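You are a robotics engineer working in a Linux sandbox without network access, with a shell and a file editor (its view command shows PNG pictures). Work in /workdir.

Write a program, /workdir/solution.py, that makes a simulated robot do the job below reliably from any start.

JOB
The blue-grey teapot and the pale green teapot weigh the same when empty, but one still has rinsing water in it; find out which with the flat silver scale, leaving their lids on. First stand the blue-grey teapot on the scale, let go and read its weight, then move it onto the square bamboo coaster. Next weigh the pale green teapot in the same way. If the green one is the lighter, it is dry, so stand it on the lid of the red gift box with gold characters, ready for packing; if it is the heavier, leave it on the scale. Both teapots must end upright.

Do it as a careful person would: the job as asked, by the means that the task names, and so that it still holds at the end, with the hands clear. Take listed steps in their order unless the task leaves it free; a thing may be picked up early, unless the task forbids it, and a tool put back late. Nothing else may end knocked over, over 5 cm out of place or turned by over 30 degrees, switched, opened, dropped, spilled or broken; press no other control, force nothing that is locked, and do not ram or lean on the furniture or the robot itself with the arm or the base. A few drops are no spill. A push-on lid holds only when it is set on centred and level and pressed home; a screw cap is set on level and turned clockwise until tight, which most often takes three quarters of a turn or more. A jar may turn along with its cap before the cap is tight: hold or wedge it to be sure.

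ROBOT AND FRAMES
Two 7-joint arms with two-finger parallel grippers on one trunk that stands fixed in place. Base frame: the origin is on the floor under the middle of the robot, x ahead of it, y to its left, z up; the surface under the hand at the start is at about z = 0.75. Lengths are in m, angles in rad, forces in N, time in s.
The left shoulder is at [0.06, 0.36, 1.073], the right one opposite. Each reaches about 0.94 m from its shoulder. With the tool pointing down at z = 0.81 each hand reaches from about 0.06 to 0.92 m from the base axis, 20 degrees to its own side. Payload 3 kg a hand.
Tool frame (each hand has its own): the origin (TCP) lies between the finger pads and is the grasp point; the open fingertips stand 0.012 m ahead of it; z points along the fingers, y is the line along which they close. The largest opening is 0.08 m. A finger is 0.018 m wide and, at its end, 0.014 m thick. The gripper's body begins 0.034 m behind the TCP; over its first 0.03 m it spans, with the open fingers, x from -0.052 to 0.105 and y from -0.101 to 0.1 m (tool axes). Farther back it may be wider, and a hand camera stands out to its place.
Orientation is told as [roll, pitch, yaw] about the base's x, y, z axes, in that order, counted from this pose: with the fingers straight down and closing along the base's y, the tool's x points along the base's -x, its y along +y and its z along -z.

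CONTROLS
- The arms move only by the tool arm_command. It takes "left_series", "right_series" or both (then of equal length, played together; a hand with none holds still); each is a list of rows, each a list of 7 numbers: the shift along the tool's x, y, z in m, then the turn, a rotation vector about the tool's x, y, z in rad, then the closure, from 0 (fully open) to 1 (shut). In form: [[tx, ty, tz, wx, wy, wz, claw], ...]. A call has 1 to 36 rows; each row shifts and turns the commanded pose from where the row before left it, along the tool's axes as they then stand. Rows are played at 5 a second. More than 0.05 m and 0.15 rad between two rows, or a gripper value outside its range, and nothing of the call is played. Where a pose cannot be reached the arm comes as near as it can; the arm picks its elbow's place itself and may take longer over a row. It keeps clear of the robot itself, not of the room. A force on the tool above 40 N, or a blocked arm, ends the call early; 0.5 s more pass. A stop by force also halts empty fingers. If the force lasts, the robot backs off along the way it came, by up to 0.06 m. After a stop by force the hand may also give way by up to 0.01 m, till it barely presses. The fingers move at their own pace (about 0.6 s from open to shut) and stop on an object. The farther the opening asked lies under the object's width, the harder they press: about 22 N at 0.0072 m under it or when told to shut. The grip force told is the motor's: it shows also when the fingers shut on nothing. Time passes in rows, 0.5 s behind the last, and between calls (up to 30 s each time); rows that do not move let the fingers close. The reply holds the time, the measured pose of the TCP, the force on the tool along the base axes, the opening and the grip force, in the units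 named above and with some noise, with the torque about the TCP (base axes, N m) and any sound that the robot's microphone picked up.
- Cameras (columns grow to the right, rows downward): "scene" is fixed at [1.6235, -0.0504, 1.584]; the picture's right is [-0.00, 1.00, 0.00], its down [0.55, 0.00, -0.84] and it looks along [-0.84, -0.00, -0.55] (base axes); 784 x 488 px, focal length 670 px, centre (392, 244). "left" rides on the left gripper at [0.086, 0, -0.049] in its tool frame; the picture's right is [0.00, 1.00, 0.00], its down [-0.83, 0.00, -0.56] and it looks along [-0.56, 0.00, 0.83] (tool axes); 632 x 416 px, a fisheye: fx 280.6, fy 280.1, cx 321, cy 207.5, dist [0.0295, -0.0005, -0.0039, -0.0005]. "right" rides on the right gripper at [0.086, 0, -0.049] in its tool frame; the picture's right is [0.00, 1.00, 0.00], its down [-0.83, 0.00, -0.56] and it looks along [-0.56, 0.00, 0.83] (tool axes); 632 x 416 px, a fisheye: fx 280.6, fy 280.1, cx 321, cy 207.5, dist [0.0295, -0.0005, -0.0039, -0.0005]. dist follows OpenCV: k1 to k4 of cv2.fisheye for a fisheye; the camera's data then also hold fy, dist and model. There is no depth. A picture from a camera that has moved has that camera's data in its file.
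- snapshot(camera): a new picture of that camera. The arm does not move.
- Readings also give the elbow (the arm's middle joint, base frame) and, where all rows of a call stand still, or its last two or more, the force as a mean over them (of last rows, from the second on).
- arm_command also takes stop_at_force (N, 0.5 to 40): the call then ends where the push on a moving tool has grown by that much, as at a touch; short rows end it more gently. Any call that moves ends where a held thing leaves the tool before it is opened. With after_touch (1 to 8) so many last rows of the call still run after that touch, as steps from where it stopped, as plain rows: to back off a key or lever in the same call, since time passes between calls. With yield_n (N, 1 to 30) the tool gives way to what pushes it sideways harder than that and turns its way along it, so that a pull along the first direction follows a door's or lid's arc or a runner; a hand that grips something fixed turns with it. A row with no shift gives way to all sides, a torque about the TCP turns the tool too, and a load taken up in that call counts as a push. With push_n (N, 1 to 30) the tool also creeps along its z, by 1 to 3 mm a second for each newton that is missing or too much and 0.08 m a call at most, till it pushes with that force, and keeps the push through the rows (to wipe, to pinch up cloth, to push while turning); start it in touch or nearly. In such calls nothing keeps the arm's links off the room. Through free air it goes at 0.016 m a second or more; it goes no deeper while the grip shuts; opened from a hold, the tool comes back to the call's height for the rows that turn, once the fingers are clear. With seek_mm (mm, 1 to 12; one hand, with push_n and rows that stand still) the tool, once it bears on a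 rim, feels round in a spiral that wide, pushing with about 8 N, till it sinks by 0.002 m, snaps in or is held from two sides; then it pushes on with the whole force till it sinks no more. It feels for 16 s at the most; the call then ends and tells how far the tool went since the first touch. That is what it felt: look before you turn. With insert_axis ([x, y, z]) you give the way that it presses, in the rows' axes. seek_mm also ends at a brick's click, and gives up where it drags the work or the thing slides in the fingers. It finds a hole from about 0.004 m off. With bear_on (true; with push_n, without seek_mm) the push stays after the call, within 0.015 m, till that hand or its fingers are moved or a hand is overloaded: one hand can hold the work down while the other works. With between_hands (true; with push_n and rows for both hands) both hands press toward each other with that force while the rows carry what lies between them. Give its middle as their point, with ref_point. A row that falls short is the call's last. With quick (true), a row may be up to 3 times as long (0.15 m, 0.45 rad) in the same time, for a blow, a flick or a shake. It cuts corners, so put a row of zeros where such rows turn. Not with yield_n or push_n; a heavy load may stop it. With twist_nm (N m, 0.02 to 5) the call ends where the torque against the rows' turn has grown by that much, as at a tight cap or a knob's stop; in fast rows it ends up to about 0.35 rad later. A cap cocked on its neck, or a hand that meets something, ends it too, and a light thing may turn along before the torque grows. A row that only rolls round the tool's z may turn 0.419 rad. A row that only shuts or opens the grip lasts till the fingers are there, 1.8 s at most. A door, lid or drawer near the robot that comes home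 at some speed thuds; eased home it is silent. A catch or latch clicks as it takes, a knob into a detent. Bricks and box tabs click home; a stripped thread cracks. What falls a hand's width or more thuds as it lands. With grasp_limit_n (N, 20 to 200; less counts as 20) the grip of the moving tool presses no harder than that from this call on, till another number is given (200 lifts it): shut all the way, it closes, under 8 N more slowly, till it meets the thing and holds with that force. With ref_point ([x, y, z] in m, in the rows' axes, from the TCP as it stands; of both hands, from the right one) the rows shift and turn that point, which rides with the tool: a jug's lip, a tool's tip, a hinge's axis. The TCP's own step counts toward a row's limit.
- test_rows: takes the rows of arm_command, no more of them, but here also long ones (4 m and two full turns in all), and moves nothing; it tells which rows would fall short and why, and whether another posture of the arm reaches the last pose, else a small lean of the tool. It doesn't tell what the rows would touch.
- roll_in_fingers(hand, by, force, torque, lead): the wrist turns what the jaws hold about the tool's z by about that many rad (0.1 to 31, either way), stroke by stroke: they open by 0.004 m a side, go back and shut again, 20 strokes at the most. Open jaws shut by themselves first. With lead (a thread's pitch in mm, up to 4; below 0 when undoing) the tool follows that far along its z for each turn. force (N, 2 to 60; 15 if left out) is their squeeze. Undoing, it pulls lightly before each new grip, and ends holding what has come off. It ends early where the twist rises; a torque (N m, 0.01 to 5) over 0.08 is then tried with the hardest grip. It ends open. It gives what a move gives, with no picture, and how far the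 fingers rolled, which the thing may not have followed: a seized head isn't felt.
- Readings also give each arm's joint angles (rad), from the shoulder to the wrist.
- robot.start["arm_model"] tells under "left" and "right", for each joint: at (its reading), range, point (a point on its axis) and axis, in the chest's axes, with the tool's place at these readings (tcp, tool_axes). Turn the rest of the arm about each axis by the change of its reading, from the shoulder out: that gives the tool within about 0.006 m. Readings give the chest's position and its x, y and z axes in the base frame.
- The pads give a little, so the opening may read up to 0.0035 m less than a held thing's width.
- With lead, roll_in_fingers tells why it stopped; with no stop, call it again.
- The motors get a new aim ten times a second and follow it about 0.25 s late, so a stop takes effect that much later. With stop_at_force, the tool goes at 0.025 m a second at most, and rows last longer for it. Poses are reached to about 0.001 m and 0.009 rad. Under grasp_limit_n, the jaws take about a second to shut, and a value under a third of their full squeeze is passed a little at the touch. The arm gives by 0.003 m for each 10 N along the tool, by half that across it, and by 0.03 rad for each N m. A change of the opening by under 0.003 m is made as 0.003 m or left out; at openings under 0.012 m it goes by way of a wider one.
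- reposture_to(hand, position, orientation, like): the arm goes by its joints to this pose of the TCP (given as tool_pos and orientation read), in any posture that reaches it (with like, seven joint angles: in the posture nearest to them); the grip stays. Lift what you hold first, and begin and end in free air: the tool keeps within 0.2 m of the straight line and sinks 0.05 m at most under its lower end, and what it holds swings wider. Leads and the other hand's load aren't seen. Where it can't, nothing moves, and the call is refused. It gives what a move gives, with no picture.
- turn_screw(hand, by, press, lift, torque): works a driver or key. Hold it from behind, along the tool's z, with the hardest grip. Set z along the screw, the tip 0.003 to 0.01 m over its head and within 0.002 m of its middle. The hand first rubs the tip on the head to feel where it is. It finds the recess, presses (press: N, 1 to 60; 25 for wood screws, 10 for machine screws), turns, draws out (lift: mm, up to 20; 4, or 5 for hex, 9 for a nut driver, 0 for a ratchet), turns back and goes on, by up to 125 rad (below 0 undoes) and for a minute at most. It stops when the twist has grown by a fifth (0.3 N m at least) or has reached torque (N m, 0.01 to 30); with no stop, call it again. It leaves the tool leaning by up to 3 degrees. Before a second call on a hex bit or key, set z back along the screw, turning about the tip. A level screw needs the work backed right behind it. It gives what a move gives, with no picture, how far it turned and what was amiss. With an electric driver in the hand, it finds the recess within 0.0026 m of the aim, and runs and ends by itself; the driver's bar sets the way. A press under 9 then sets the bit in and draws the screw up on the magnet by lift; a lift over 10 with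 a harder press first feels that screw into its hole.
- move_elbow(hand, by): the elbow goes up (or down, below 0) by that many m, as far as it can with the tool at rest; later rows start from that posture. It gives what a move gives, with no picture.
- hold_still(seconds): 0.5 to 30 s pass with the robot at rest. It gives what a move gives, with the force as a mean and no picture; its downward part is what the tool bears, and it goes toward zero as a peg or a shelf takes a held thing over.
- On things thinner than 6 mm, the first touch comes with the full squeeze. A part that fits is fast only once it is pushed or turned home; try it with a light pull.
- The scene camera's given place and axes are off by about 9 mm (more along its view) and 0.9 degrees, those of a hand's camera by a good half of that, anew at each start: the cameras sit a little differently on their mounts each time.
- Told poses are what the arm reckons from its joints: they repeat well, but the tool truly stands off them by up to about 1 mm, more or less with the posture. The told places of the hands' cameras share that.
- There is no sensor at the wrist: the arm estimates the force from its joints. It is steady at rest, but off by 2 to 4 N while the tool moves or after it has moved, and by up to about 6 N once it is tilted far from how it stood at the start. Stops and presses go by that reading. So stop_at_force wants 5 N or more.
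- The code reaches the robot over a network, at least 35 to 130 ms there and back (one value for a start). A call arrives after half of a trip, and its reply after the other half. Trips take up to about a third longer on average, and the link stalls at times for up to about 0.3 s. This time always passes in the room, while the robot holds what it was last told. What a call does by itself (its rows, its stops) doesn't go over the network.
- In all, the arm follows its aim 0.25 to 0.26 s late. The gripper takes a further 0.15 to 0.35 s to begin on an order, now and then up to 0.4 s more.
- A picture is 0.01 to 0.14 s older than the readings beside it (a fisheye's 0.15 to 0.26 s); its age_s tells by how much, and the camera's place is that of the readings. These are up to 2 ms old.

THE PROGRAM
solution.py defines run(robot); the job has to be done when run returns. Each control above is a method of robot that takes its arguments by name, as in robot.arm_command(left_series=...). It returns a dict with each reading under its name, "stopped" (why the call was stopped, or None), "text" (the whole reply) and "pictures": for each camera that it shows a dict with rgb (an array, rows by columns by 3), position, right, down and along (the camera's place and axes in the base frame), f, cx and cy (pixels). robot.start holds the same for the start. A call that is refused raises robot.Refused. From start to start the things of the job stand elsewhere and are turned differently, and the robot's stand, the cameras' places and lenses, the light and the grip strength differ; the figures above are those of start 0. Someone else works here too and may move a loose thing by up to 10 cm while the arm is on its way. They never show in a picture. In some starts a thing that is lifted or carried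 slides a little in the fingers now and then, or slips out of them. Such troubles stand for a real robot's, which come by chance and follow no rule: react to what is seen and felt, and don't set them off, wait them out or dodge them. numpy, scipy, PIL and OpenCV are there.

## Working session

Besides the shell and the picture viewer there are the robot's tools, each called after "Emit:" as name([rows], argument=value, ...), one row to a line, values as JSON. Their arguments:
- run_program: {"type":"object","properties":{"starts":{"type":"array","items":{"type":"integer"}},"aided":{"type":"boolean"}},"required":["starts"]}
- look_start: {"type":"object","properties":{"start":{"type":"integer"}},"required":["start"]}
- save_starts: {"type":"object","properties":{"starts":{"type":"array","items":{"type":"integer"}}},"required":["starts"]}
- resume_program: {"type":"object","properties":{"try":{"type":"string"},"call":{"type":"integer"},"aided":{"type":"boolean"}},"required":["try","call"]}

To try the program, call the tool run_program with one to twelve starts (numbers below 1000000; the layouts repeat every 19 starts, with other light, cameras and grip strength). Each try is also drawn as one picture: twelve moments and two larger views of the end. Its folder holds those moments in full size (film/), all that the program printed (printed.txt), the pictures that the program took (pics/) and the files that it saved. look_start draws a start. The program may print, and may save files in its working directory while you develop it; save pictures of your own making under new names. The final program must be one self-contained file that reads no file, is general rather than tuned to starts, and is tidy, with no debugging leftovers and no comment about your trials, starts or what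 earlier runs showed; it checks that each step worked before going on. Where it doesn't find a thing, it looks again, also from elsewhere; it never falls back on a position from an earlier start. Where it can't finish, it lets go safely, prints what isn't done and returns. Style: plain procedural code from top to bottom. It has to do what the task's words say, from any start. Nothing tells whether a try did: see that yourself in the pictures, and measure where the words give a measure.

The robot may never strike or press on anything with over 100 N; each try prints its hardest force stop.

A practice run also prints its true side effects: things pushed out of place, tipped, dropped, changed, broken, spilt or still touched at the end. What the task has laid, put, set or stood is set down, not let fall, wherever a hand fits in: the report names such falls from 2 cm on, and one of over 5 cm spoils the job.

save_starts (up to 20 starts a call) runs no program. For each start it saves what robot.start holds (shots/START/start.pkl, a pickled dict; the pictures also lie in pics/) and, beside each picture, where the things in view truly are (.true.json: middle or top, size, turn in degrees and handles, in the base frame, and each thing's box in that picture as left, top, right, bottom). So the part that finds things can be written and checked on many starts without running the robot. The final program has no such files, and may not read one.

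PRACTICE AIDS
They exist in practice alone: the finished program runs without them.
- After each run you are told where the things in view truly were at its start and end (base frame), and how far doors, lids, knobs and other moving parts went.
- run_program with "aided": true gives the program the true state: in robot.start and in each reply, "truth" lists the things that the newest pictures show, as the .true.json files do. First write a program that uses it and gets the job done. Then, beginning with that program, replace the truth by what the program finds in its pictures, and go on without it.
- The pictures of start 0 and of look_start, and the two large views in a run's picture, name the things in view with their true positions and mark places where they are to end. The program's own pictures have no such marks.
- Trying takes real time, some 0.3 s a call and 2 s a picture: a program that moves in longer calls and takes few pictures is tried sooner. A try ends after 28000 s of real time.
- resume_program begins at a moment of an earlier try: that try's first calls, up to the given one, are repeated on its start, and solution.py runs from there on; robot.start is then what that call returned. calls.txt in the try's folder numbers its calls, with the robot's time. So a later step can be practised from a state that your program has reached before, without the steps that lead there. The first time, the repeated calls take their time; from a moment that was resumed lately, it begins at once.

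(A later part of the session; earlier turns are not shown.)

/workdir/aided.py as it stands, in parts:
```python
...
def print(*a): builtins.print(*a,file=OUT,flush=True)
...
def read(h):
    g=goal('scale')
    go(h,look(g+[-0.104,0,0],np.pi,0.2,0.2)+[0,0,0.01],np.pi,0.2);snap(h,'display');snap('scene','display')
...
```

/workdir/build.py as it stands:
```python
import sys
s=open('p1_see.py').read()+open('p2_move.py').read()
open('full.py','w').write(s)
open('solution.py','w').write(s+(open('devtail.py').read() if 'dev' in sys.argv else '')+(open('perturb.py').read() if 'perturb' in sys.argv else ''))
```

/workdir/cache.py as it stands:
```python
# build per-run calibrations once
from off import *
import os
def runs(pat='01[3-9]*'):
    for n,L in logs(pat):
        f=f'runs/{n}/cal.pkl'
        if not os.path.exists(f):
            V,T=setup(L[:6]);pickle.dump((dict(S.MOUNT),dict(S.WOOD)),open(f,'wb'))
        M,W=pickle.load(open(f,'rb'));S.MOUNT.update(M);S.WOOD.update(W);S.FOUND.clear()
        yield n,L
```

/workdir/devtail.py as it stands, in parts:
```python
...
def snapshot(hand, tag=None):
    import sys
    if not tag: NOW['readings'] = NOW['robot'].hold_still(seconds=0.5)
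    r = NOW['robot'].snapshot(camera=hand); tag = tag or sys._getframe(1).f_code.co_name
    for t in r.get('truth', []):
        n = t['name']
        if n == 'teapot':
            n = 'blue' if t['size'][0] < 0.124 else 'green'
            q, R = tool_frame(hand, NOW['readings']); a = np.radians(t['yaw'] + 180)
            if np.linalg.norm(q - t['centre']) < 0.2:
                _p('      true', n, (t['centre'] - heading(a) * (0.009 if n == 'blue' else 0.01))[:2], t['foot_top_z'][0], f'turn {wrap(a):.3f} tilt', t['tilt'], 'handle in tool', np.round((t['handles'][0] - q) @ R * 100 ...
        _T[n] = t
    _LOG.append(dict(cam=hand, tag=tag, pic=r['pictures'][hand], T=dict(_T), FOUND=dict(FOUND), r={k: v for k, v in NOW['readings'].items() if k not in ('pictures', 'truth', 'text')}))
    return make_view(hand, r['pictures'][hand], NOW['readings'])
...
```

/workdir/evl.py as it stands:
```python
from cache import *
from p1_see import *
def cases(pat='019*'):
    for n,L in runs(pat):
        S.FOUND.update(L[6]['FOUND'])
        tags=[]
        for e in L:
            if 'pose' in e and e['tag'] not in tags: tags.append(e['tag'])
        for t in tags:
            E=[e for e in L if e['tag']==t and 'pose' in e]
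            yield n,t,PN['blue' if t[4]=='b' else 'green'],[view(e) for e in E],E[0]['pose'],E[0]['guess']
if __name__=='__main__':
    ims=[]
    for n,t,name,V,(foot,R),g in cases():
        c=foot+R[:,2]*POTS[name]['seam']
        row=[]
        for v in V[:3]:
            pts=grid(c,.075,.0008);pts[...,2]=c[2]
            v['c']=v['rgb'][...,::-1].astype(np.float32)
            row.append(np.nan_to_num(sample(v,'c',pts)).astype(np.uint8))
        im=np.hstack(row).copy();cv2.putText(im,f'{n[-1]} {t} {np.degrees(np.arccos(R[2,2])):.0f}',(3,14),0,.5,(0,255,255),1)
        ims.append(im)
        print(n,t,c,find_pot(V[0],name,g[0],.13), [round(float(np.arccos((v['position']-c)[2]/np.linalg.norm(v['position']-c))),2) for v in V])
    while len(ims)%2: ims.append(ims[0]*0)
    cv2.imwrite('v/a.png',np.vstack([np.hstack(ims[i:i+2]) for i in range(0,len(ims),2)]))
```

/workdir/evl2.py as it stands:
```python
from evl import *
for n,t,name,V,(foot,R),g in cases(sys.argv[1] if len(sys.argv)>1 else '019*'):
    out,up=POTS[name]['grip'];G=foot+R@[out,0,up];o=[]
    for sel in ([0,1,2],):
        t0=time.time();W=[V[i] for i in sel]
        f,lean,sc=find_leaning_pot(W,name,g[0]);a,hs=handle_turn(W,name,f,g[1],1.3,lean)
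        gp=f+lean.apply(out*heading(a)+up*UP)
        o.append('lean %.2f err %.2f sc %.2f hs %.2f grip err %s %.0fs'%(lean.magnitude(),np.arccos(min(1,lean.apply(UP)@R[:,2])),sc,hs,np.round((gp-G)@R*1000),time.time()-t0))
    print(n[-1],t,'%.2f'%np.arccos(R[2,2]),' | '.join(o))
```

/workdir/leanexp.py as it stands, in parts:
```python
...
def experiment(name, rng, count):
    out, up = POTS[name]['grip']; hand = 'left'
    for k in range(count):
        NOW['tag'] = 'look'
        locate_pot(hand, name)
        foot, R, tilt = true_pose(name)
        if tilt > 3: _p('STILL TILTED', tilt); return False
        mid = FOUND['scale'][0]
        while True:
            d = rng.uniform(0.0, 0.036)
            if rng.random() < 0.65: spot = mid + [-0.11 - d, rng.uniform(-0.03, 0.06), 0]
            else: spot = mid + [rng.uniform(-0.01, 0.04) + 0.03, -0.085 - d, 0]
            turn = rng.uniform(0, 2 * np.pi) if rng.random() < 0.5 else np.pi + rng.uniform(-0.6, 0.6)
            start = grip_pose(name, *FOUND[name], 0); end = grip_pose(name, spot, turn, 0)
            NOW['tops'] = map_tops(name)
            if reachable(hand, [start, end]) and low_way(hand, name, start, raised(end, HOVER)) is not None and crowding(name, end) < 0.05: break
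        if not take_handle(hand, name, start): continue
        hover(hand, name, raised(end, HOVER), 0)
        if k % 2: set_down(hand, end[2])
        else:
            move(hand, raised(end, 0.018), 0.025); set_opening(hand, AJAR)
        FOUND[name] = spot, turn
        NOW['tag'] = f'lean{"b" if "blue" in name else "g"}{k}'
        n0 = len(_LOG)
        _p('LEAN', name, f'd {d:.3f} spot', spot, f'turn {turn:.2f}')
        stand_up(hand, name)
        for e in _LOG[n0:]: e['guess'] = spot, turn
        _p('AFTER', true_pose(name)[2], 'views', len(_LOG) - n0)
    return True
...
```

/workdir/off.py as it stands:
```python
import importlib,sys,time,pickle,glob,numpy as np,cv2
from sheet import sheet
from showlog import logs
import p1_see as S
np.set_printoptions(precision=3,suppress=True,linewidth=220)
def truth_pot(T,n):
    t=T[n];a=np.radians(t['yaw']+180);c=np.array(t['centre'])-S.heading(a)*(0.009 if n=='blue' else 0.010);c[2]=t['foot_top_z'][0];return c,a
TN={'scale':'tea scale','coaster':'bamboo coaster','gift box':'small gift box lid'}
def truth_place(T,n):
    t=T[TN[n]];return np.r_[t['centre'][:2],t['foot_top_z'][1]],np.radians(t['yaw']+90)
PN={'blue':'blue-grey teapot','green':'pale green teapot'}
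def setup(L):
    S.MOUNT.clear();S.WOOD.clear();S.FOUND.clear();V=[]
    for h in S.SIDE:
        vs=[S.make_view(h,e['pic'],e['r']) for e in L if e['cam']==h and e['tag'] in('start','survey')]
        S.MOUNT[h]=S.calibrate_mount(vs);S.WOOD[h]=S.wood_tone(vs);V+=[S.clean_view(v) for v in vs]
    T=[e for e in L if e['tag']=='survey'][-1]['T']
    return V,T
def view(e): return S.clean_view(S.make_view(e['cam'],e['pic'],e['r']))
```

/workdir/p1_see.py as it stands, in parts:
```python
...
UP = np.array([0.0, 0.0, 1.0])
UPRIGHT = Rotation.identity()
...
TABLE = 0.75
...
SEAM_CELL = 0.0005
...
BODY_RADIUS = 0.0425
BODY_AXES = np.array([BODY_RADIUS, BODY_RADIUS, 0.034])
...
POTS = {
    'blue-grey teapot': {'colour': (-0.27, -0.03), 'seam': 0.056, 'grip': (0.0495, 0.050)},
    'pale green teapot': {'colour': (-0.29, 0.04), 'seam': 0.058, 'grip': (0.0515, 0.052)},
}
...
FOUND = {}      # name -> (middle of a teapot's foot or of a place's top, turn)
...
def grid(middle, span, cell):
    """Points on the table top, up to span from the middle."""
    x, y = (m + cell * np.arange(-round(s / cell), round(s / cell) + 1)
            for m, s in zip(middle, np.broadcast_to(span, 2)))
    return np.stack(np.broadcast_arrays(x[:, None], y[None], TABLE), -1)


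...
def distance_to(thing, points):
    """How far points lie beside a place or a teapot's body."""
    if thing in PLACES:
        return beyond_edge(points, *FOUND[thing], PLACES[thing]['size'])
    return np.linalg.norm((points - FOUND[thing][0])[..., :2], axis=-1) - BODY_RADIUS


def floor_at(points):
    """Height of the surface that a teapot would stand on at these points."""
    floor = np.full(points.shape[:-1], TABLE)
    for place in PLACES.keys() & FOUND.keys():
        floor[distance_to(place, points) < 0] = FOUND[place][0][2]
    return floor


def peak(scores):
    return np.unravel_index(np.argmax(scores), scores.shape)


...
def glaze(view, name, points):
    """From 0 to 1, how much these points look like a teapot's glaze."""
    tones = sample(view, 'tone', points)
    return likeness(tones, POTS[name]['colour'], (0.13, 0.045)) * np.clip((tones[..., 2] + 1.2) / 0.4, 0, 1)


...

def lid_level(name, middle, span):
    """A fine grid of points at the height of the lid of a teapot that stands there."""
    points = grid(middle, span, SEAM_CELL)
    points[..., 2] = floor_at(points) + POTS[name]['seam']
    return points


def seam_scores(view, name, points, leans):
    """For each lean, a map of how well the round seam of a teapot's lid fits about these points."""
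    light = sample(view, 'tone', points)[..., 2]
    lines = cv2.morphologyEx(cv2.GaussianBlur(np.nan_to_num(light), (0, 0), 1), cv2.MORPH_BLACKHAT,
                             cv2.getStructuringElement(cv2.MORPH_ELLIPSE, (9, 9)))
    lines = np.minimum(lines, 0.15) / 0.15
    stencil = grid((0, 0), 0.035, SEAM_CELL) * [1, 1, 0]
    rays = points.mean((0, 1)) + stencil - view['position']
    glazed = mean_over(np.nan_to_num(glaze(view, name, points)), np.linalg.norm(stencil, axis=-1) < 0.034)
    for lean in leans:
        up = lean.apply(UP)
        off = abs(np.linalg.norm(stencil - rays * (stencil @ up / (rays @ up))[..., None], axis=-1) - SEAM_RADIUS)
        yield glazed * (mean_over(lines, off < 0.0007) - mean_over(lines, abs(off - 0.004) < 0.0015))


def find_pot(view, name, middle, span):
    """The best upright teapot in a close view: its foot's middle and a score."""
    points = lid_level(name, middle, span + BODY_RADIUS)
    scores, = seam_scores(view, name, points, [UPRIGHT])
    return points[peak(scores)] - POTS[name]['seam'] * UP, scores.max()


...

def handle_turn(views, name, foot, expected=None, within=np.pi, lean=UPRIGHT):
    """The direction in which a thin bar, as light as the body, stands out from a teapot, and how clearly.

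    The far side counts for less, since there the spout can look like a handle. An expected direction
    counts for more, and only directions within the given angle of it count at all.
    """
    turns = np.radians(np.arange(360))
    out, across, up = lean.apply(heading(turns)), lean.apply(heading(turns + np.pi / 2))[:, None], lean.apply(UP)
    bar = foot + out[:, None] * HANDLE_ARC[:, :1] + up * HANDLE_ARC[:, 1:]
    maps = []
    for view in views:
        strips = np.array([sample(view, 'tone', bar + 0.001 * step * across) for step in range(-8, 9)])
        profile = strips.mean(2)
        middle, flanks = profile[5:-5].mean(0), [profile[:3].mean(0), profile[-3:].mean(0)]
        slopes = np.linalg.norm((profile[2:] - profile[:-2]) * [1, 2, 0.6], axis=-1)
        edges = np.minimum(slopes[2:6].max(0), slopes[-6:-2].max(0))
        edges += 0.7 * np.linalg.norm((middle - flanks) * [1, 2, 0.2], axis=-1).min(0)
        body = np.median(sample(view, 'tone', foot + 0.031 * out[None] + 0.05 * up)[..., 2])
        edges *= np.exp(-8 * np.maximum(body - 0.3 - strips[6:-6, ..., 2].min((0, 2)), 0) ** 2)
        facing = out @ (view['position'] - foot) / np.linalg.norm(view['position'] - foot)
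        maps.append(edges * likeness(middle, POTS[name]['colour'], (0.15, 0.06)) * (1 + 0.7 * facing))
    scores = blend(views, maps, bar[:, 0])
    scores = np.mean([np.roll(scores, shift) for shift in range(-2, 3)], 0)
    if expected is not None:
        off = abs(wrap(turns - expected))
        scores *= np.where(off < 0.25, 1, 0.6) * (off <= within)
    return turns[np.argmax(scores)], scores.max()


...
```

Emit:
run_program(starts=[103,104,108], aided=true)

```text
start 103: the program crashed; ended at 161 s after 84 calls; force stops 0; side effects: grey teapot lid was pushed out of place; picture: runs/020_start103/film.png
truly, at the start (base frame, m): teapot middle [0.73, 0.019, 0.778], turned -90.0 degrees; tea scale pan top [0.668, 0.17, 0.768], turned -90.0 degrees; bamboo coaster middle [0.269, -0.04, 0.753], turned 71.0 degrees; teapot middle [0.808, -0.34, 0.779], turned -178.0 degrees; small gift box lid middle [0.52, -0.22, 0.837], turned -90.0 degrees; tea scale tare button middle [0.564, 0.115, 0.769], slid to -0.0 (shut 0.0, open 0.002); tea scale middle [0.65, 0.17, 0.759], turned -90.0 degrees; teaspoon middle [0.595, 0.29, 0.757], turned 0.0 degrees; tea tin middle [0.705, 0.35, 0.805], turned -90.0 degrees; dial middle [0.58, 0.0, 0.798], turned to 0.0 degrees (shut 0.0, open 355.0); tea timer middle [0.58, 0.0, 0.767], turned -90.0 degrees; teapot lid middle [0.73, 0.01, 0.81], turned -19.0 degrees; small gift box middle [0.52, -0.22, 0.798], turned -90.0 degrees; order pad middle [0.822, 0.29, 0.755], turned -88.0 degrees; old order slip middle [0.84, 0.125, 0.75], its own corners [[0.804, 0.196, 0.75], [0.786, 0.067, 0.75], [0.876, 0.054, 0.75], [0.894, 0.183, 0.75]], 100% lying open; clay teapot lid middle [0.731, -0.187, 0.807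], turned -90.0 degrees
truly, at the end (base frame, m): teapot middle [0.508, 0.221, 0.782], turned -36.0 degrees; tea scale pan top [0.668, 0.17, 0.768], turned -90.0 degrees; bamboo coaster middle [0.269, -0.04, 0.753], turned 71.0 degrees; teapot middle [0.808, -0.34, 0.779], turned -178.0 degrees; small gift box lid middle [0.52, -0.22, 0.837], turned -90.0 degrees; order pad middle [0.822, 0.29, 0.755], turned -88.0 degrees; tea tin middle [0.705, 0.35, 0.805], turned -90.0 degrees; ink pad middle [0.924, 0.32, 0.757], turned -90.0 degrees; old order slip middle [0.84, 0.125, 0.75], its own corners [[0.804, 0.196, 0.75], [0.786, 0.067, 0.75], [0.876, 0.054, 0.75], [0.894, 0.183, 0.75]], 100% lying open; rubber stamp middle [0.98, 0.2, 0.789], turned -90.0 degrees; tea scale middle [0.65, 0.17, 0.759], turned -90.0 degrees; teaspoon middle [0.595, 0.29, 0.757], turned 0.0 degrees; ink pad lid middle [0.999, 0.32, 0.753], turned to 180.0 degrees (shut 0.0, open 180.0); tea scale tare button middle [0.564, 0.115, 0.769], slid to -0.0 (shut 0.0, open 0.002); pressed tea button middle [0.58, -0.475, 0.761], turned -90.0 degrees; pressed tea button middle [0.58, -0.505, 0.761], turned -90.0 degrees
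truly, parts that move: tea scale tare button slides from 0 (shut) to 2 (open) mm: -0 at the start, -0 to -0 on the way, -0 at the end; dial turns from 0 (shut) to 355 (open) degrees: 0 at the start, 0 to 0 on the way, 0 at the end; travel case lid turns from 0 (shut) to 125 (open) degrees: 3.9 at the start, 3.9 to 3.9 on the way, 3.9 at the end; ink pad lid turns from 0 (shut) to 180 (open) degrees: 180 at the start, 180 to 180 on the way, 180 at the end
Traceback (most recent call last):
  File "solution.py", line 1019, in run
    try: _run(robot)
         ~~~~^^^^^^^
  File "solution.py", line 1097, in _run
    if experiment(blue, rng, 5): put_pot(blue, 'coaster')
       ~~~~~~~~~~^^^^^^^^^^^^^^
  File "solution.py", line 1066, in experiment
    locate_pot(hand, name)
    ~~~~~~~~~~^^^^^^^^^^^^
  File "solution.py", line 648, in locate_pot
    raise RuntimeError(f'I cannot find the {name} upright and with its lid on')
RuntimeError: I cannot find the blue-grey teapot upright and with its lid on

start 104: the program crashed; ended at 281 s after 172 calls; force stops 0; side effects: none; picture: runs/020_start104/film.png
truly, at the start (base frame, m): teapot middle [0.73, 0.119, 0.778], turned -90.0 degrees; tea scale pan top [0.668, 0.27, 0.768], turned -90.0 degrees; bamboo coaster middle [0.375, 0.052, 0.753], turned 18.0 degrees; teapot middle [0.808, -0.24, 0.779], turned -178.0 degrees; small gift box lid middle [0.52, -0.12, 0.837], turned -90.0 degrees; small gift box middle [0.52, -0.12, 0.798], turned -90.0 degrees; clay teapot lid middle [0.731, -0.088, 0.807], turned -90.0 degrees; dial middle [0.58, 0.1, 0.798], turned to 0.0 degrees (shut 0.0, open 355.0); tea scale tare button middle [0.564, 0.215, 0.769], slid to -0.0 (shut 0.0, open 0.002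); clay teapot middle [0.741, -0.09, 0.777], turned 164.0 degrees; cork stopper middle [0.759, -0.017, 0.816], turned -90.0 degrees; tea timer middle [0.58, 0.1, 0.767], turned -90.0 degrees; tea scale middle [0.65, 0.27, 0.759], turned -90.0 degrees; pressed tea button middle [0.58, -0.375, 0.761], turned -90.0 degrees; tea caddy middle [0.759, -0.017, 0.782], turned -90.0 degrees; teapot lid middle [0.798, -0.24, 0.812], turned -18.0 degrees
truly, at the end (base frame, m): teapot middle [0.548, 0.283, 0.796], turned -157.0 degrees; tea scale pan top [0.668, 0.27, 0.768], turned -90.0 degrees; bamboo coaster middle [0.375, 0.052, 0.753], turned 18.0 degrees; teapot middle [0.808, -0.24, 0.779], turned -178.0 degrees; small gift box lid middle [0.52, -0.12, 0.837], turned -90.0 degrees; teapot lid middle [0.54, 0.28, 0.828], turned -100.0 degrees; tea scale tare button middle [0.564, 0.215, 0.769], slid to -0.0 (shut 0.0, open 0.002); tea scale middle [0.65, 0.27, 0.759], turned -90.0 degrees; teaspoon middle [0.595, 0.39, 0.757], turned 0.0 degrees; dial middle [0.58, 0.1, 0.798], turned to 0.0 degrees (shut 0.0, open 355.0); tea tin middle [0.705, 0.45, 0.805], turned -90.0 degrees; tea timer middle [0.58, 0.1, 0.767], turned -90.0 degrees; order pad middle [0.822, 0.39, 0.755], turned -88.0 degrees; old order slip middle [0.84, 0.225, 0.75], its own corners [[0.805, 0.295, 0.75], [0.786, 0.167, 0.75], [0.876, 0.154, 0.75], [0.894, 0.283, 0.75]], 100% lying open; tasting bowl middle [0.59, -0.54, 0.773], turned -90.0 degrees; pressed tea button middle [0.58, -0.405, 0.761], turned -90.0 degrees
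truly, parts that move: dial turns from 0 (shut) to 355 (open) degrees: 0 at the start, 0 to 0 on the way, 0 at the end; tea scale tare button slides from 0 (shut) to 2 (open) mm: -0 at the start, -0 to -0 on the way, -0 at the end
Traceback (most recent call last):
  File "solution.py", line 1019, in run
    try: _run(robot)
         ~~~~^^^^^^^
  File "solution.py", line 1097, in _run
    if experiment(blue, rng, 5): put_pot(blue, 'coaster')
                                 ~~~~~~~^^^^^^^^^^^^^^^^^
  File "solution.py", line 982, in g
    r = f(*a, **k)
  File "solution.py", line 904, in put_pot
    raise RuntimeError(f'I could not get the {name} onto the {place}')
RuntimeError: I could not get the blue-grey teapot onto the coaster

start 108: the program crashed; ended at 739 s after 346 calls; force stops 0; side effects: green teapot lid was pushed out of place; picture: runs/020_start108/film.png
truly, at the start (base frame, m): teapot middle [0.78, 0.069, 0.778], turned -90.0 degrees; tea scale pan top [0.718, 0.22, 0.768], turned -90.0 degrees; bamboo coaster middle [0.351, 0.205, 0.753], turned -179.0 degrees; teapot middle [0.858, -0.29, 0.779], turned -178.0 degrees; small gift box lid middle [0.57, -0.17, 0.837], turned -90.0 degrees; small gift box middle [0.57, -0.17, 0.798], turned -90.0 degrees; tea scale tare button middle [0.614, 0.165, 0.769], slid to -0.0 (shut 0.0, open 0.002); tea scale middle [0.7, 0.22, 0.759], turned -90.0 degrees; teaspoon middle [0.645, 0.34, 0.757], turned 0.0 degrees; dial middle [0.63, 0.05, 0.798], turned to 0.0 degrees (shut 0.0, open 355.0); clay teapot lid middle [0.781, -0.138, 0.807], turned -90.0 degrees; tea tin middle [0.755, 0.4, 0.805], turned -90.0 degrees; tea timer middle [0.63, 0.05, 0.767], turned -90.0 degrees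; clay teapot middle [0.791, -0.14, 0.777], turned 164.0 degrees; cork stopper middle [0.809, -0.067, 0.816], turned -90.0 degrees; teapot lid middle [0.848, -0.29, 0.812], turned -18.0 degrees
truly, at the end (base frame, m): teapot middle [0.358, 0.212, 0.785], turned -135.0 degrees; tea scale pan top [0.718, 0.22, 0.768], turned -90.0 degrees; bamboo coaster middle [0.351, 0.205, 0.753], turned -179.0 degrees; teapot middle [0.728, 0.098, 0.783], turned 40.0 degrees; small gift box lid middle [0.57, -0.17, 0.837], turned -90.0 degrees; dial middle [0.63, 0.05, 0.798], turned to 0.0 degrees (shut 0.0, open 355.0); tea scale middle [0.7, 0.22, 0.759], turned -90.0 degrees; tea scale tare button middle [0.614, 0.165, 0.769], slid to -0.0 (shut 0.0, open 0.002); tea timer middle [0.63, 0.05, 0.767], turned -90.0 degrees; old order slip middle [0.89, 0.175, 0.75], its own corners [[0.855, 0.245, 0.75], [0.836, 0.117, 0.75], [0.926, 0.104, 0.75], [0.944, 0.233, 0.75]], 100% lying open; cork stopper middle [0.809, -0.067, 0.816], turned -90.0 degrees; tea caddy middle [0.809, -0.067, 0.782], turned -90.0 degrees; teaspoon middle [0.645, 0.34, 0.757], turned 0.0 degrees; tea jar middle [0.883, -0.087, 0.783], turned -90.0 degrees; clay teapot lid middle [0.781, -0.138, 0.807], turned -90.0 degrees; order pad middle [0.872, 0.34, 0.755], turned -88.0 degrees
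truly, parts that move: tea scale tare button slides from 0 (shut) to 2 (open) mm: -0 at the start, -0 to -0 on the way, -0 at the end; dial turns from 0 (shut) to 355 (open) degrees: 0 at the start, 0 to 0 on the way, 0 at the end; travel case lid turns from 0 (shut) to 125 (open) degrees: 3.9 at the start, 3.9 to 3.9 on the way, 3.9 at the end
The pale green teapot slipped out of the fingers.
Traceback (most recent call last):
  File "solution.py", line 1019, in run
    try: _run(robot)
         ~~~~^^^^^^^
  File "solution.py", line 1099, in _run
    experiment(green, rng, 5)
    ~~~~~~~~~~^^^^^^^^^^^^^^^
  File "solution.py", line 1089, in experiment
    _p('AFTER', true_pose(name)[2], 'views', len(_LOG) - n0)
                ~~~~~~~~~^^^^^^
  File "solution.py", line 1048, in true_pose
    P, pot = truth_pts(name)
             ~~~~~~~~~^^^^^^
  File "solution.py", line 1027, in truth_pts
    lid = min(lids, key=lambda t: np.linalg.norm(np.array(t['centre']) - pot['centre']))
ValueError: min() iterable argument is empty
```

```bash
cd /workdir && for s in 103 104 108; do echo == $s; grep -E "LEAN|AFTER|STILL|find_leaning|true (blue|green).*tilt [1-9]|left the tool" runs/020_start$s/out.txt | sed 's/((view.*teapot//; s/handle in tool//; s/F \[.*stopped/stopped/' | awk '{k=$0; sub(/^ *[0-9.]+ */,"",k); if(k!=p) print; p=k}' | cut -c1-130 | head -48; done
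```

```text
== 103
  72.7 LEAN blue-grey teapot d 0.012 spot [0.5271 0.2099 0.768 ] turn 2.55
  81.1       true blue [0.5153 0.2157] 0.721 turn 2.513 tilt 30  
  90.8    find_leaning_pot  [0.5271 0.2099 0.768 ]) -> ([0.5309 0.2133 0.7599] lean[-0.05 -0.5   0.  ] 0.149)
  90.8 AFTER 30 views 3
 100.0       true blue [0.5153 0.2157] 0.721 turn 2.513 tilt 30  
== 104
  69.7 LEAN blue-grey teapot d 0.004 spot [0.5359 0.2401 0.768 ] turn 3.09
  77.8       true blue [0.514  0.2404] 0.728 turn 3.072 tilt 27  
  87.2    find_leaning_pot  [0.5359 0.2401 0.768 ]) -> ([0.531  0.2396 0.7628] lean[ 0.  -0.6  0. ] 0.500)
 132.1    find_leaning_pot  [0.4744 0.2396 0.75  ]) -> ([0.4732 0.2476 0.7531] lean[ 0.   -0.05  0.  ] 0.488)
 132.1 AFTER 0 views 6
 172.9 LEAN blue-grey teapot d 0.001 spot [0.5381 0.2772 0.768 ] turn 0.41
 190.8    find_leaning_pot  [0.5381 0.2772 0.768 ]) -> ([0.5331 0.2734 0.7531] lean[-0.05  0.    0.  ] 0.391)
 190.8 AFTER 0 views 3
== 108
  69.3 LEAN blue-grey teapot d 0.009 spot [0.5797 0.2052 0.768 ] turn 1.47
  77.1       true blue [0.5659 0.2041] 0.737 turn 1.449 tilt 31  
  86.7    find_leaning_pot  [0.5797 0.2052 0.768 ]) -> ([0.5851 0.2027 0.7644] lean[ 0.   -0.65  0.  ] 0.436)
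 130.0    find_leaning_pot  [0.5262 0.2027 0.75  ]) -> ([0.5402 0.2137 0.753 ] lean[0. 0. 0.] 0.716)
 130.0 AFTER 0 views 6
 166.2 LEAN blue-grey teapot d 0.017 spot [0.572  0.2691 0.768 ] turn 1.99
 174.4       true blue [0.5621 0.281 ] 0.72 turn 2.042 tilt 32  
 184.0    find_leaning_pot  [0.572  0.2691 0.768 ]) -> ([0.5794 0.2732 0.7667] lean[-0.3  -0.65  0.  ] 0.418)
 231.4    find_leaning_pot  [0.5233 0.2991 0.75  ]) -> ([0.5291 0.3033 0.7531] lean[-0.05 -0.05  0.  ] 0.507)
 231.4 AFTER 0 views 6
 257.9    move left [0.5288 0.2629 0.86  ] at [0.5044, 0.3457, 0.8389] w 0.0 stopped in row 11 (left hand): the held thing left th
 264.4 LEAN blue-grey teapot d 0.011 spot [0.5783 0.2618 0.768 ] turn 3.12
 282.1    find_leaning_pot  [0.5783 0.2618 0.768 ]) -> ([0.5254 0.3163 0.7533] lean[ 0.  -0.1  0. ] 0.458)
 282.1 AFTER 0 views 3
 321.8 LEAN blue-grey teapot d 0.012 spot [0.5772 0.2165 0.768 ] turn 3.44
 330.5       true blue [0.5654 0.2172] 0.723 turn -2.775 tilt 29  
 340.1    find_leaning_pot  [0.5772 0.2165 0.768 ]) -> ([0.5846 0.2175 0.7644] lean[ 0.   -0.65  0.  ] 0.435)
 386.3    find_leaning_pot  [0.5257 0.2175 0.75  ]) -> ([0.514  0.2128 0.7531] lean[ 0.05 -0.05  0.  ] 0.544)
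 386.3 AFTER 0 views 6
 419.8 LEAN blue-grey teapot d 0.022 spot [0.5672 0.2022 0.768 ] turn 3.04
 427.8       true blue [0.5549 0.2027] 0.737 turn 3.002 tilt 15  
 437.4    find_leaning_pot  [0.5672 0.2022 0.768 ]) -> ([0.5669 0.2039 0.7565] lean[ 0.05 -0.35  0.  ] 0.498)
 484.4    find_leaning_pot  [0.523  0.1976 0.75  ]) -> ([0.5208 0.2019 0.7531] lean[ 0.05 -0.05  0.  ] 0.463)
 484.4 AFTER 0 views 6
 516.8       true blue [0.3506 0.2046] 0.791 turn 0.785 tilt 4  
 621.3    move left [0.6655 0.22   0.8627] at [0.4649, 0.113, 0.8391] w 0.0 stopped in row 14 (left hand): the held thing left the
 638.9    find_leaning_pot  [0.5152 0.1019 0.75  ]) -> ([0.4952 0.0828 0.7531] lean[0.05 0.   0.  ] 0.563)
 672.4       true green [0.716 0.22 ] 0.81 turn -3.142 tilt 1  
 721.5 LEAN pale green teapot d 0.016 spot [0.7439 0.1185 0.768 ] turn 3.73
 729.5       true green [0.7357 0.1044] 0.724 turn -2.443 tilt 26  
 739.0    find_leaning_pot  [0.7439 0.1185 0.768 ]) -> ([0.7409 0.1148 0.7572] lean[ 0.35 -0.15  0.  ] 0.176)
```

```bash
cd /workdir
python - <<'E'
s=open('p1_see.py').read()
a=s.index('def lid_level(');b=s.index('def seam_scores(')
s=s[:a]+s[b:]
a=s.index('def find_pot(');b=s.index('def handle_turn(')
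s=s[:a]+'''def find_pot(views, name, middle, span, leans=(UPRIGHT,)):
    """The lid that best fits these close views: the point a teapot's height under it, and a score."""
    points = grid(middle, span + BODY_RADIUS, SEAM_CELL)
    floors = floor_at(points)
    play = np.ones((2 * len(views) - 1,) * 2)
    best = (None, -np.inf)
    for floor in np.unique(floors):
        feet = points + (floor - TABLE) * UP
        for maps in zip(*(seam_scores(view, name, feet + POTS[name]['seam'] * UP, leans) for view in views)):
            scores = np.mean([cv2.dilate(one, play) for one in maps], 0) * (floors == floor)
            if scores.max() > best[1]:
                best = (feet[peak(scores)], scores.max())
    return best


def possible_leans(step):
    """Turns about level axes, this far apart, by which a teapot may lean."""
    turns = grid((0, 0), 0.75, step).reshape(-1, 3) * [1, 1, 0]
    return Rotation.from_rotvec(turns[np.linalg.norm(turns, axis=1) < 0.76])


def find_leaning_pot(views, name, middle):
    """The teapot that best fits these views, however it leans: its foot's middle, its lean and a score.

    The lid's seam gives the place, and the outline of the body under it gives the lean.
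    """
    seam = POTS[name]['seam'] * UP
    foot, score = find_pot(views, name, middle, 0.08, possible_leans(0.23))
    lid = foot + seam + 0.003 * UP
    around = grid(lid, 0.07, 0.001) + (lid[2] - TABLE) * UP
    leans = possible_leans(0.05)
    fits = np.zeros(len(leans))
    for view in views:
        like = np.nan_to_num(glaze(view, name, around))
        for index, axes in enumerate(leans.as_matrix()):
            eye = ((view['position'] - lid) @ axes + seam / 2) / BODY_AXES
            rays = (around - view['position']) @ axes / BODY_AXES
            off = np.linalg.norm(np.cross(eye, rays), axis=-1) / np.linalg.norm(rays, axis=-1)
            fits[index] += like[abs(off - 0.95) < 0.05].mean() - like[abs(off - 1.05) < 0.05].mean()
    lean = leans[int(np.argmax(fits))]
    return lid - lean.apply(seam), lean, score


'''+s[b:]
s=s.replace("floor[distance_to(place, points) < 0] =","floor[distance_to(place, points) < 0.01] =")
open('p1_see.py','w').write(s)
s=open('p2_move.py').read()
s=s.replace("find_pot(view, ","find_pot([view], ")
open('p2_move.py','w').write(s)
E
python evl2.py; cat > t2.py <<'E'
from cache import *
from p1_see import *
for n,L in runs('020_start104'):
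    for e in L:
        if 190<e['r']['clock']<240 and e['tag']=='look':
            S.FOUND.update(e['FOUND']);v=view(e);print(e['r']['clock'],find_pot([v],PN['blue'],e['FOUND'][PN['blue']][0],.13),truth_pot(e['T'],'blue'))
E
python t2.py
```

```text
0 leanb0 0.35 lean 0.25 err 0.13 sc 0.39 hs 0.18 grip err [-1.  2. -3.] 11s
0 leanb1 0.38 lean 0.40 err 0.07 sc 0.35 hs 0.19 grip err [-2. -1.  3.] 10s
0 leanb2 0.59 lean 0.72 err 0.18 sc 0.31 hs 0.04 grip err [-0. -2. -8.] 10s
0 leanb3 0.02 lean 0.11 err 0.09 sc 0.54 hs 0.16 grip err [-2.  1. -1.] 10s
0 leanb4 0.48 lean 0.60 err 0.12 sc 0.45 hs 0.08 grip err [-1.  2. -7.] 10s
0 leanb5 0.02 lean 0.05 err 0.05 sc 0.63 hs 0.12 grip err [-1. -0.  0.] 10s
8 leanb0 0.70 lean 0.75 err 0.06 sc 0.35 hs 0.13 grip err [-1.  1.  5.] 10s
8 leanb1 0.70 lean 0.75 err 0.05 sc 0.42 hs 0.03 grip err [-1.  1. -1.] 9s
8 leanb2 0.63 lean 0.70 err 0.10 sc 0.41 hs 0.07 grip err [-1.  4. -4.] 9s
8 leanb3 0.47 lean 0.55 err 0.08 sc 0.43 hs 0.09 grip err [-1.  1. -5.] 9s
8 leanb4 0.31 lean 0.30 err 0.01 sc 0.51 hs 0.14 grip err [-3.  1. -2.] 10s
8 leanb5 0.67 lean 0.71 err 0.12 sc 0.42 hs 0.11 grip err [-2. -5.  6.] 9s
8 leang0 0.03 lean 0.00 err 0.03 sc 0.51 hs 0.19 grip err [ 2. -0.  3.] 10s
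8 leang1 0.52 lean 0.55 err 0.07 sc 0.40 hs 0.14 grip err [-0.  0.  3.] 9s
8 leang2 0.68 lean 0.65 err 0.06 sc 0.32 hs 0.10 grip err [0. 1. 3.] 9s
201.4 (array([0.538, 0.278, 0.768]), np.float32(0.6110623)) (array([0.54 , 0.279, 0.768]), np.float64(0.4014257279586958))
204.7 (array([0.539, 0.279, 0.768]), np.float32(0.39941242)) (array([0.54 , 0.279, 0.768]), np.float64(0.4014257279586958))
207.7 (array([0.538, 0.278, 0.768]), np.float32(0.6049926)) (array([0.54 , 0.279, 0.768]), np.float64(0.4014257279586958))
211.0 (array([0.539, 0.278, 0.768]), np.float32(0.39072457)) (array([0.54 , 0.279, 0.768]), np.float64(0.4014257279586958))
214.0 (array([0.539, 0.278, 0.768]), np.float32(0.5966648)) (array([0.54 , 0.279, 0.768]), np.float64(0.4014257279586958))
217.4 (array([0.539, 0.278, 0.768]), np.float32(0.3952624)) (array([0.54 , 0.279, 0.768]), np.float64(0.4014257279586958))
220.3 (array([0.538, 0.278, 0.768]), np.float32(0.61342216)) (array([0.54 , 0.279, 0.768]), np.float64(0.4014257279586958))
223.8 (array([0.539, 0.279, 0.768]), np.float32(0.3905252)) (array([0.54 , 0.279, 0.768]), np.float64(0.4014257279586958))
226.8 (array([0.538, 0.278, 0.768]), np.float32(0.63180673)) (array([0.54 , 0.279, 0.768]), np.float64(0.4014257279586958))
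230.3 (array([0.539, 0.278, 0.768]), np.float32(0.3899103)) (array([0.54 , 0.279, 0.768]), np.float64(0.4014257279586958))
233.2 (array([0.538, 0.278, 0.768]), np.float32(0.6205575)) (array([0.54 , 0.279, 0.768]), np.float64(0.4014257279586958))
236.7 (array([0.539, 0.279, 0.768]), np.float32(0.41663906)) (array([0.54 , 0.279, 0.768]), np.float64(0.4014257279586958))
239.6 (array([0.539, 0.278, 0.768]), np.float32(0.6047356)) (array([0.54 , 0.279, 0.768]), np.float64(0.4014257279586958))
```

```bash
cd /workdir && python - <<'E'
s=open('leanexp.py').read()
s=s.replace("if k % 2: set_down","if True: set_down").replace("d = rng.uniform(0.0, 0.036)","d = rng.uniform(-0.012, 0.032)")
s=s.replace("experiment(blue, rng, 5)","experiment(blue, rng, 3)").replace("experiment(green, rng, 5)","experiment(green, rng, 6)")
s=s.replace("if rng.random() < 0.65: spot","if rng.random() < 0.6: spot")
open('leanexp.py','w').write(s)
E
python build.py dev && cat leanexp.py >> solution.py
```

```text
(no output)
```

Emit:
run_program(starts=[103,105,106], aided=true)

```text
start 103: the program crashed; ended at 886 s after 380 calls; force stops 0; side effects: green teapot tipped; something was spilt; picture: runs/021_start103/film.png
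truly, at the start (base frame, m): teapot middle [0.73, 0.019, 0.778], turned -90.0 degrees; tea scale pan top [0.668, 0.17, 0.768], turned -90.0 degrees; bamboo coaster middle [0.269, -0.04, 0.753], turned 71.0 degrees; teapot middle [0.808, -0.34, 0.779], turned -178.0 degrees; small gift box lid middle [0.52, -0.22, 0.837], turned -90.0 degrees; tea scale tare button middle [0.564, 0.115, 0.769], slid to -0.0 (shut 0.0, open 0.002); tea scale middle [0.65, 0.17, 0.759], turned -90.0 degrees; teaspoon middle [0.595, 0.29, 0.757], turned 0.0 degrees; tea tin middle [0.705, 0.35, 0.805], turned -90.0 degrees; dial middle [0.58, 0.0, 0.798], turned to 0.0 degrees (shut 0.0, open 355.0); tea timer middle [0.58, 0.0, 0.767], turned -90.0 degrees; teapot lid middle [0.73, 0.01, 0.81], turned -19.0 degrees; small gift box middle [0.52, -0.22, 0.798], turned -90.0 degrees; order pad middle [0.822, 0.29, 0.755], turned -88.0 degrees; old order slip middle [0.84, 0.125, 0.75], its own corners [[0.804, 0.196, 0.75], [0.786, 0.067, 0.75], [0.876, 0.054, 0.75], [0.894, 0.183, 0.75]], 100% lying open; clay teapot lid middle [0.731, -0.187, 0.807], turned -90.0 degrees
truly, at the end (base frame, m): teapot middle [0.282, -0.038, 0.785], turned -165.0 degrees; tea scale pan top [0.668, 0.17, 0.768], turned -90.0 degrees; bamboo coaster middle [0.269, -0.04, 0.753], turned 71.0 degrees; teapot middle [0.5, 0.146, 0.784], turned 62.0 degrees; small gift box lid middle [0.52, -0.22, 0.837], turned -90.0 degrees; teapot lid middle [0.273, -0.044, 0.817], turned -105.0 degrees; teapot lid middle [0.474, 0.156, 0.804], turned -150.0 degrees; dial middle [0.576, 0.001, 0.798], turned to 0.0 degrees (shut 0.0, open 355.0); small gift box middle [0.52, -0.22, 0.798], turned -90.0 degrees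; tea timer middle [0.576, 0.001, 0.767], turned -90.0 degrees; pressed tea button middle [0.58, -0.475, 0.761], turned -90.0 degrees; pressed tea button middle [0.58, -0.505, 0.761], turned -90.0 degrees; tea dish middle [0.58, -0.49, 0.759], turned -90.0 degrees; tea scale tare button middle [0.564, 0.115, 0.769], slid to -0.0 (shut 0.0, open 0.002); tasting bowl middle [0.59, -0.64, 0.773], turned -90.0 degrees
truly, parts that move: tea scale tare button slides from 0 (shut) to 2 (open) mm: -0 at the start, -0 to -0 on the way, -0 at the end; dial turns from 0 (shut) to 355 (open) degrees: 0 at the start, 0 to 0.4 on the way, 0 at the end; travel case lid turns from 0 (shut) to 125 (open) degrees: 3.9 at the start, 3.9 to 3.9 on the way, 3.9 at the end
Traceback (most recent call last):
  File "solution.py", line 1016, in run
    try: _run(robot)
         ~~~~^^^^^^^
  File "solution.py", line 1096, in _run
    experiment(green, rng, 6)
    ~~~~~~~~~~^^^^^^^^^^^^^^^
  File "solution.py", line 1063, in experiment
    locate_pot(hand, name)
    ~~~~~~~~~~^^^^^^^^^^^^
  File "solution.py", line 645, in locate_pot
    raise RuntimeError(f'I cannot find the {name} upright and with its lid on')
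RuntimeError: I cannot find the pale green teapot upright and with its lid on

start 105: the program ran to its end; ended at 863 s after 357 calls; force stops 0; side effects: none; picture: runs/021_start105/film.png
truly, at the start (base frame, m): teapot middle [0.73, 0.119, 0.778], turned -90.0 degrees; tea scale pan top [0.668, 0.27, 0.768], turned -90.0 degrees; bamboo coaster middle [0.429, 0.246, 0.753], turned -148.0 degrees; teapot middle [0.808, -0.24, 0.779], turned -178.0 degrees; small gift box lid middle [0.52, -0.12, 0.837], turned -90.0 degrees; tea scale tare button middle [0.564, 0.215, 0.769], slid to -0.0 (shut 0.0, open 0.002); teapot lid middle [0.798, -0.24, 0.812], turned -18.0 degrees; dial middle [0.58, 0.1, 0.798], turned to 0.0 degrees (shut 0.0, open 355.0); clay teapot lid middle [0.731, -0.088, 0.807], turned -90.0 degrees; tea scale middle [0.65, 0.27, 0.759], turned -90.0 degrees; tea timer middle [0.58, 0.1, 0.767], turned -90.0 degrees; worn gift box lid middle [0.793, -0.403, 0.82], turned -88.0 degrees; teaspoon middle [0.595, 0.39, 0.757], turned 0.0 degrees; clay teapot middle [0.741, -0.09, 0.777], turned 164.0 degrees; cork stopper middle [0.759, -0.017, 0.816], turned -90.0 degrees; small gift box middle [0.52, -0.12, 0.798], turned -90.0 degrees
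truly, at the end (base frame, m): teapot middle [0.473, 0.284, 0.781], turned 40.0 degrees; tea scale pan top [0.668, 0.27, 0.768], turned -90.0 degrees; bamboo coaster middle [0.429, 0.246, 0.753], turned -148.0 degrees; teapot middle [0.689, 0.137, 0.779], turned 9.0 degrees; small gift box lid middle [0.52, -0.12, 0.837], turned -90.0 degrees; teapot lid middle [0.481, 0.292, 0.812], turned 115.0 degrees; tasting bowl middle [0.59, -0.54, 0.773], turned -90.0 degrees; pressed tea button middle [0.58, -0.405, 0.761], turned -90.0 degrees; tea dish middle [0.58, -0.39, 0.759], turned -90.0 degrees; pressed tea button middle [0.58, -0.375, 0.761], turned -90.0 degrees; teaspoon middle [0.595, 0.39, 0.757], turned 0.0 degrees; tea tin middle [0.705, 0.45, 0.805], turned -90.0 degrees; tea scale tare button middle [0.564, 0.215, 0.769], slid to -0.0 (shut 0.0, open 0.002); tea scale middle [0.65, 0.27, 0.759], turned -90.0 degrees
truly, parts that move: tea scale tare button slides from 0 (shut) to 2 (open) mm: -0 at the start, -0 to -0 on the way, -0 at the end; dial turns from 0 (shut) to 355 (open) degrees: 0 at the start, 0 to 0 on the way, 0 at the end; travel case lid turns from 0 (shut) to 125 (open) degrees: 3.9 at the start, 3.9 to 3.9 on the way, 3.9 at the end

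start 106: the program crashed; ended at 434 s after 182 calls; force stops 0; side effects: green teapot tipped; picture: runs/021_start106/film.png
truly, at the start (base frame, m): teapot middle [0.73, 0.069, 0.778], turned -90.0 degrees; tea scale pan top [0.668, 0.22, 0.768], turned -90.0 degrees; bamboo coaster middle [0.408, 0.256, 0.753], turned -173.0 degrees; teapot middle [0.808, -0.29, 0.779], turned -178.0 degrees; small gift box lid middle [0.52, -0.17, 0.837], turned -90.0 degrees; tea tin middle [0.705, 0.4, 0.805], turned -90.0 degrees; teaspoon middle [0.595, 0.34, 0.757], turned 0.0 degrees; tea scale middle [0.65, 0.22, 0.759], turned -90.0 degrees; tea scale tare button middle [0.564, 0.165, 0.769], slid to -0.0 (shut 0.0, open 0.002); clay teapot lid middle [0.731, -0.138, 0.807], turned -90.0 degrees; cork stopper middle [0.759, -0.067, 0.816], turned -90.0 degrees; clay teapot middle [0.741, -0.14, 0.777], turned 164.0 degrees; order pad middle [0.822, 0.34, 0.755], turned -88.0 degrees; teapot lid middle [0.798, -0.29, 0.812], turned -18.0 degrees; small gift box middle [0.52, -0.17, 0.798], turned -90.0 degrees; tea caddy middle [0.759, -0.067, 0.782], turned -90.0 degrees
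truly, at the end (base frame, m): teapot middle [0.469, 0.258, 0.78], turned -32.0 degrees; tea scale pan top [0.668, 0.22, 0.768], turned -90.0 degrees; bamboo coaster middle [0.407, 0.256, 0.753], turned -173.0 degrees; teapot middle [0.68, 0.096, 0.784], turned 19.0 degrees; small gift box lid middle [0.52, -0.17, 0.837], turned -90.0 degrees; teapot lid middle [0.481, 0.255, 0.811], turned 38.0 degrees; tea scale tare button middle [0.564, 0.165, 0.769], slid to -0.0 (shut 0.0, open 0.002); tea scale middle [0.65, 0.22, 0.759], turned -90.0 degrees; teaspoon middle [0.595, 0.34, 0.757], turned 0.0 degrees; dial middle [0.58, 0.05, 0.798], turned to 0.0 degrees (shut 0.0, open 355.0); tea timer middle [0.58, 0.05, 0.767], turned -90.0 degrees; teapot lid middle [0.686, 0.069, 0.804], turned -179.0 degrees; tea tin middle [0.705, 0.4, 0.805], turned -90.0 degrees; pressed tea button middle [0.58, -0.455, 0.761], turned -90.0 degrees; pressed tea button middle [0.58, -0.425, 0.761], turned -90.0 degrees; tea dish middle [0.58, -0.44, 0.759], turned -90.0 degrees
truly, parts that move: tea scale tare button slides from 0 (shut) to 2 (open) mm: -0 at the start, -0 to -0 on the way, -0 at the end; dial turns from 0 (shut) to 355 (open) degrees: 0 at the start, 0 to 0 on the way, 0 at the end; travel case lid turns from 0 (shut) to 125 (open) degrees: 3.9 at the start, 3.9 to 3.9 on the way, 3.9 at the end
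Traceback (most recent call last):
  File "solution.py", line 1016, in run
    try: _run(robot)
         ~~~~^^^^^^^
  File "solution.py", line 1096, in _run
    experiment(green, rng, 6)
    ~~~~~~~~~~^^^^^^^^^^^^^^^
  File "solution.py", line 1063, in experiment
    locate_pot(hand, name)
    ~~~~~~~~~~^^^^^^^^^^^^
  File "solution.py", line 645, in locate_pot
    raise RuntimeError(f'I cannot find the {name} upright and with its lid on')
RuntimeError: I cannot find the pale green teapot upright and with its lid on
```

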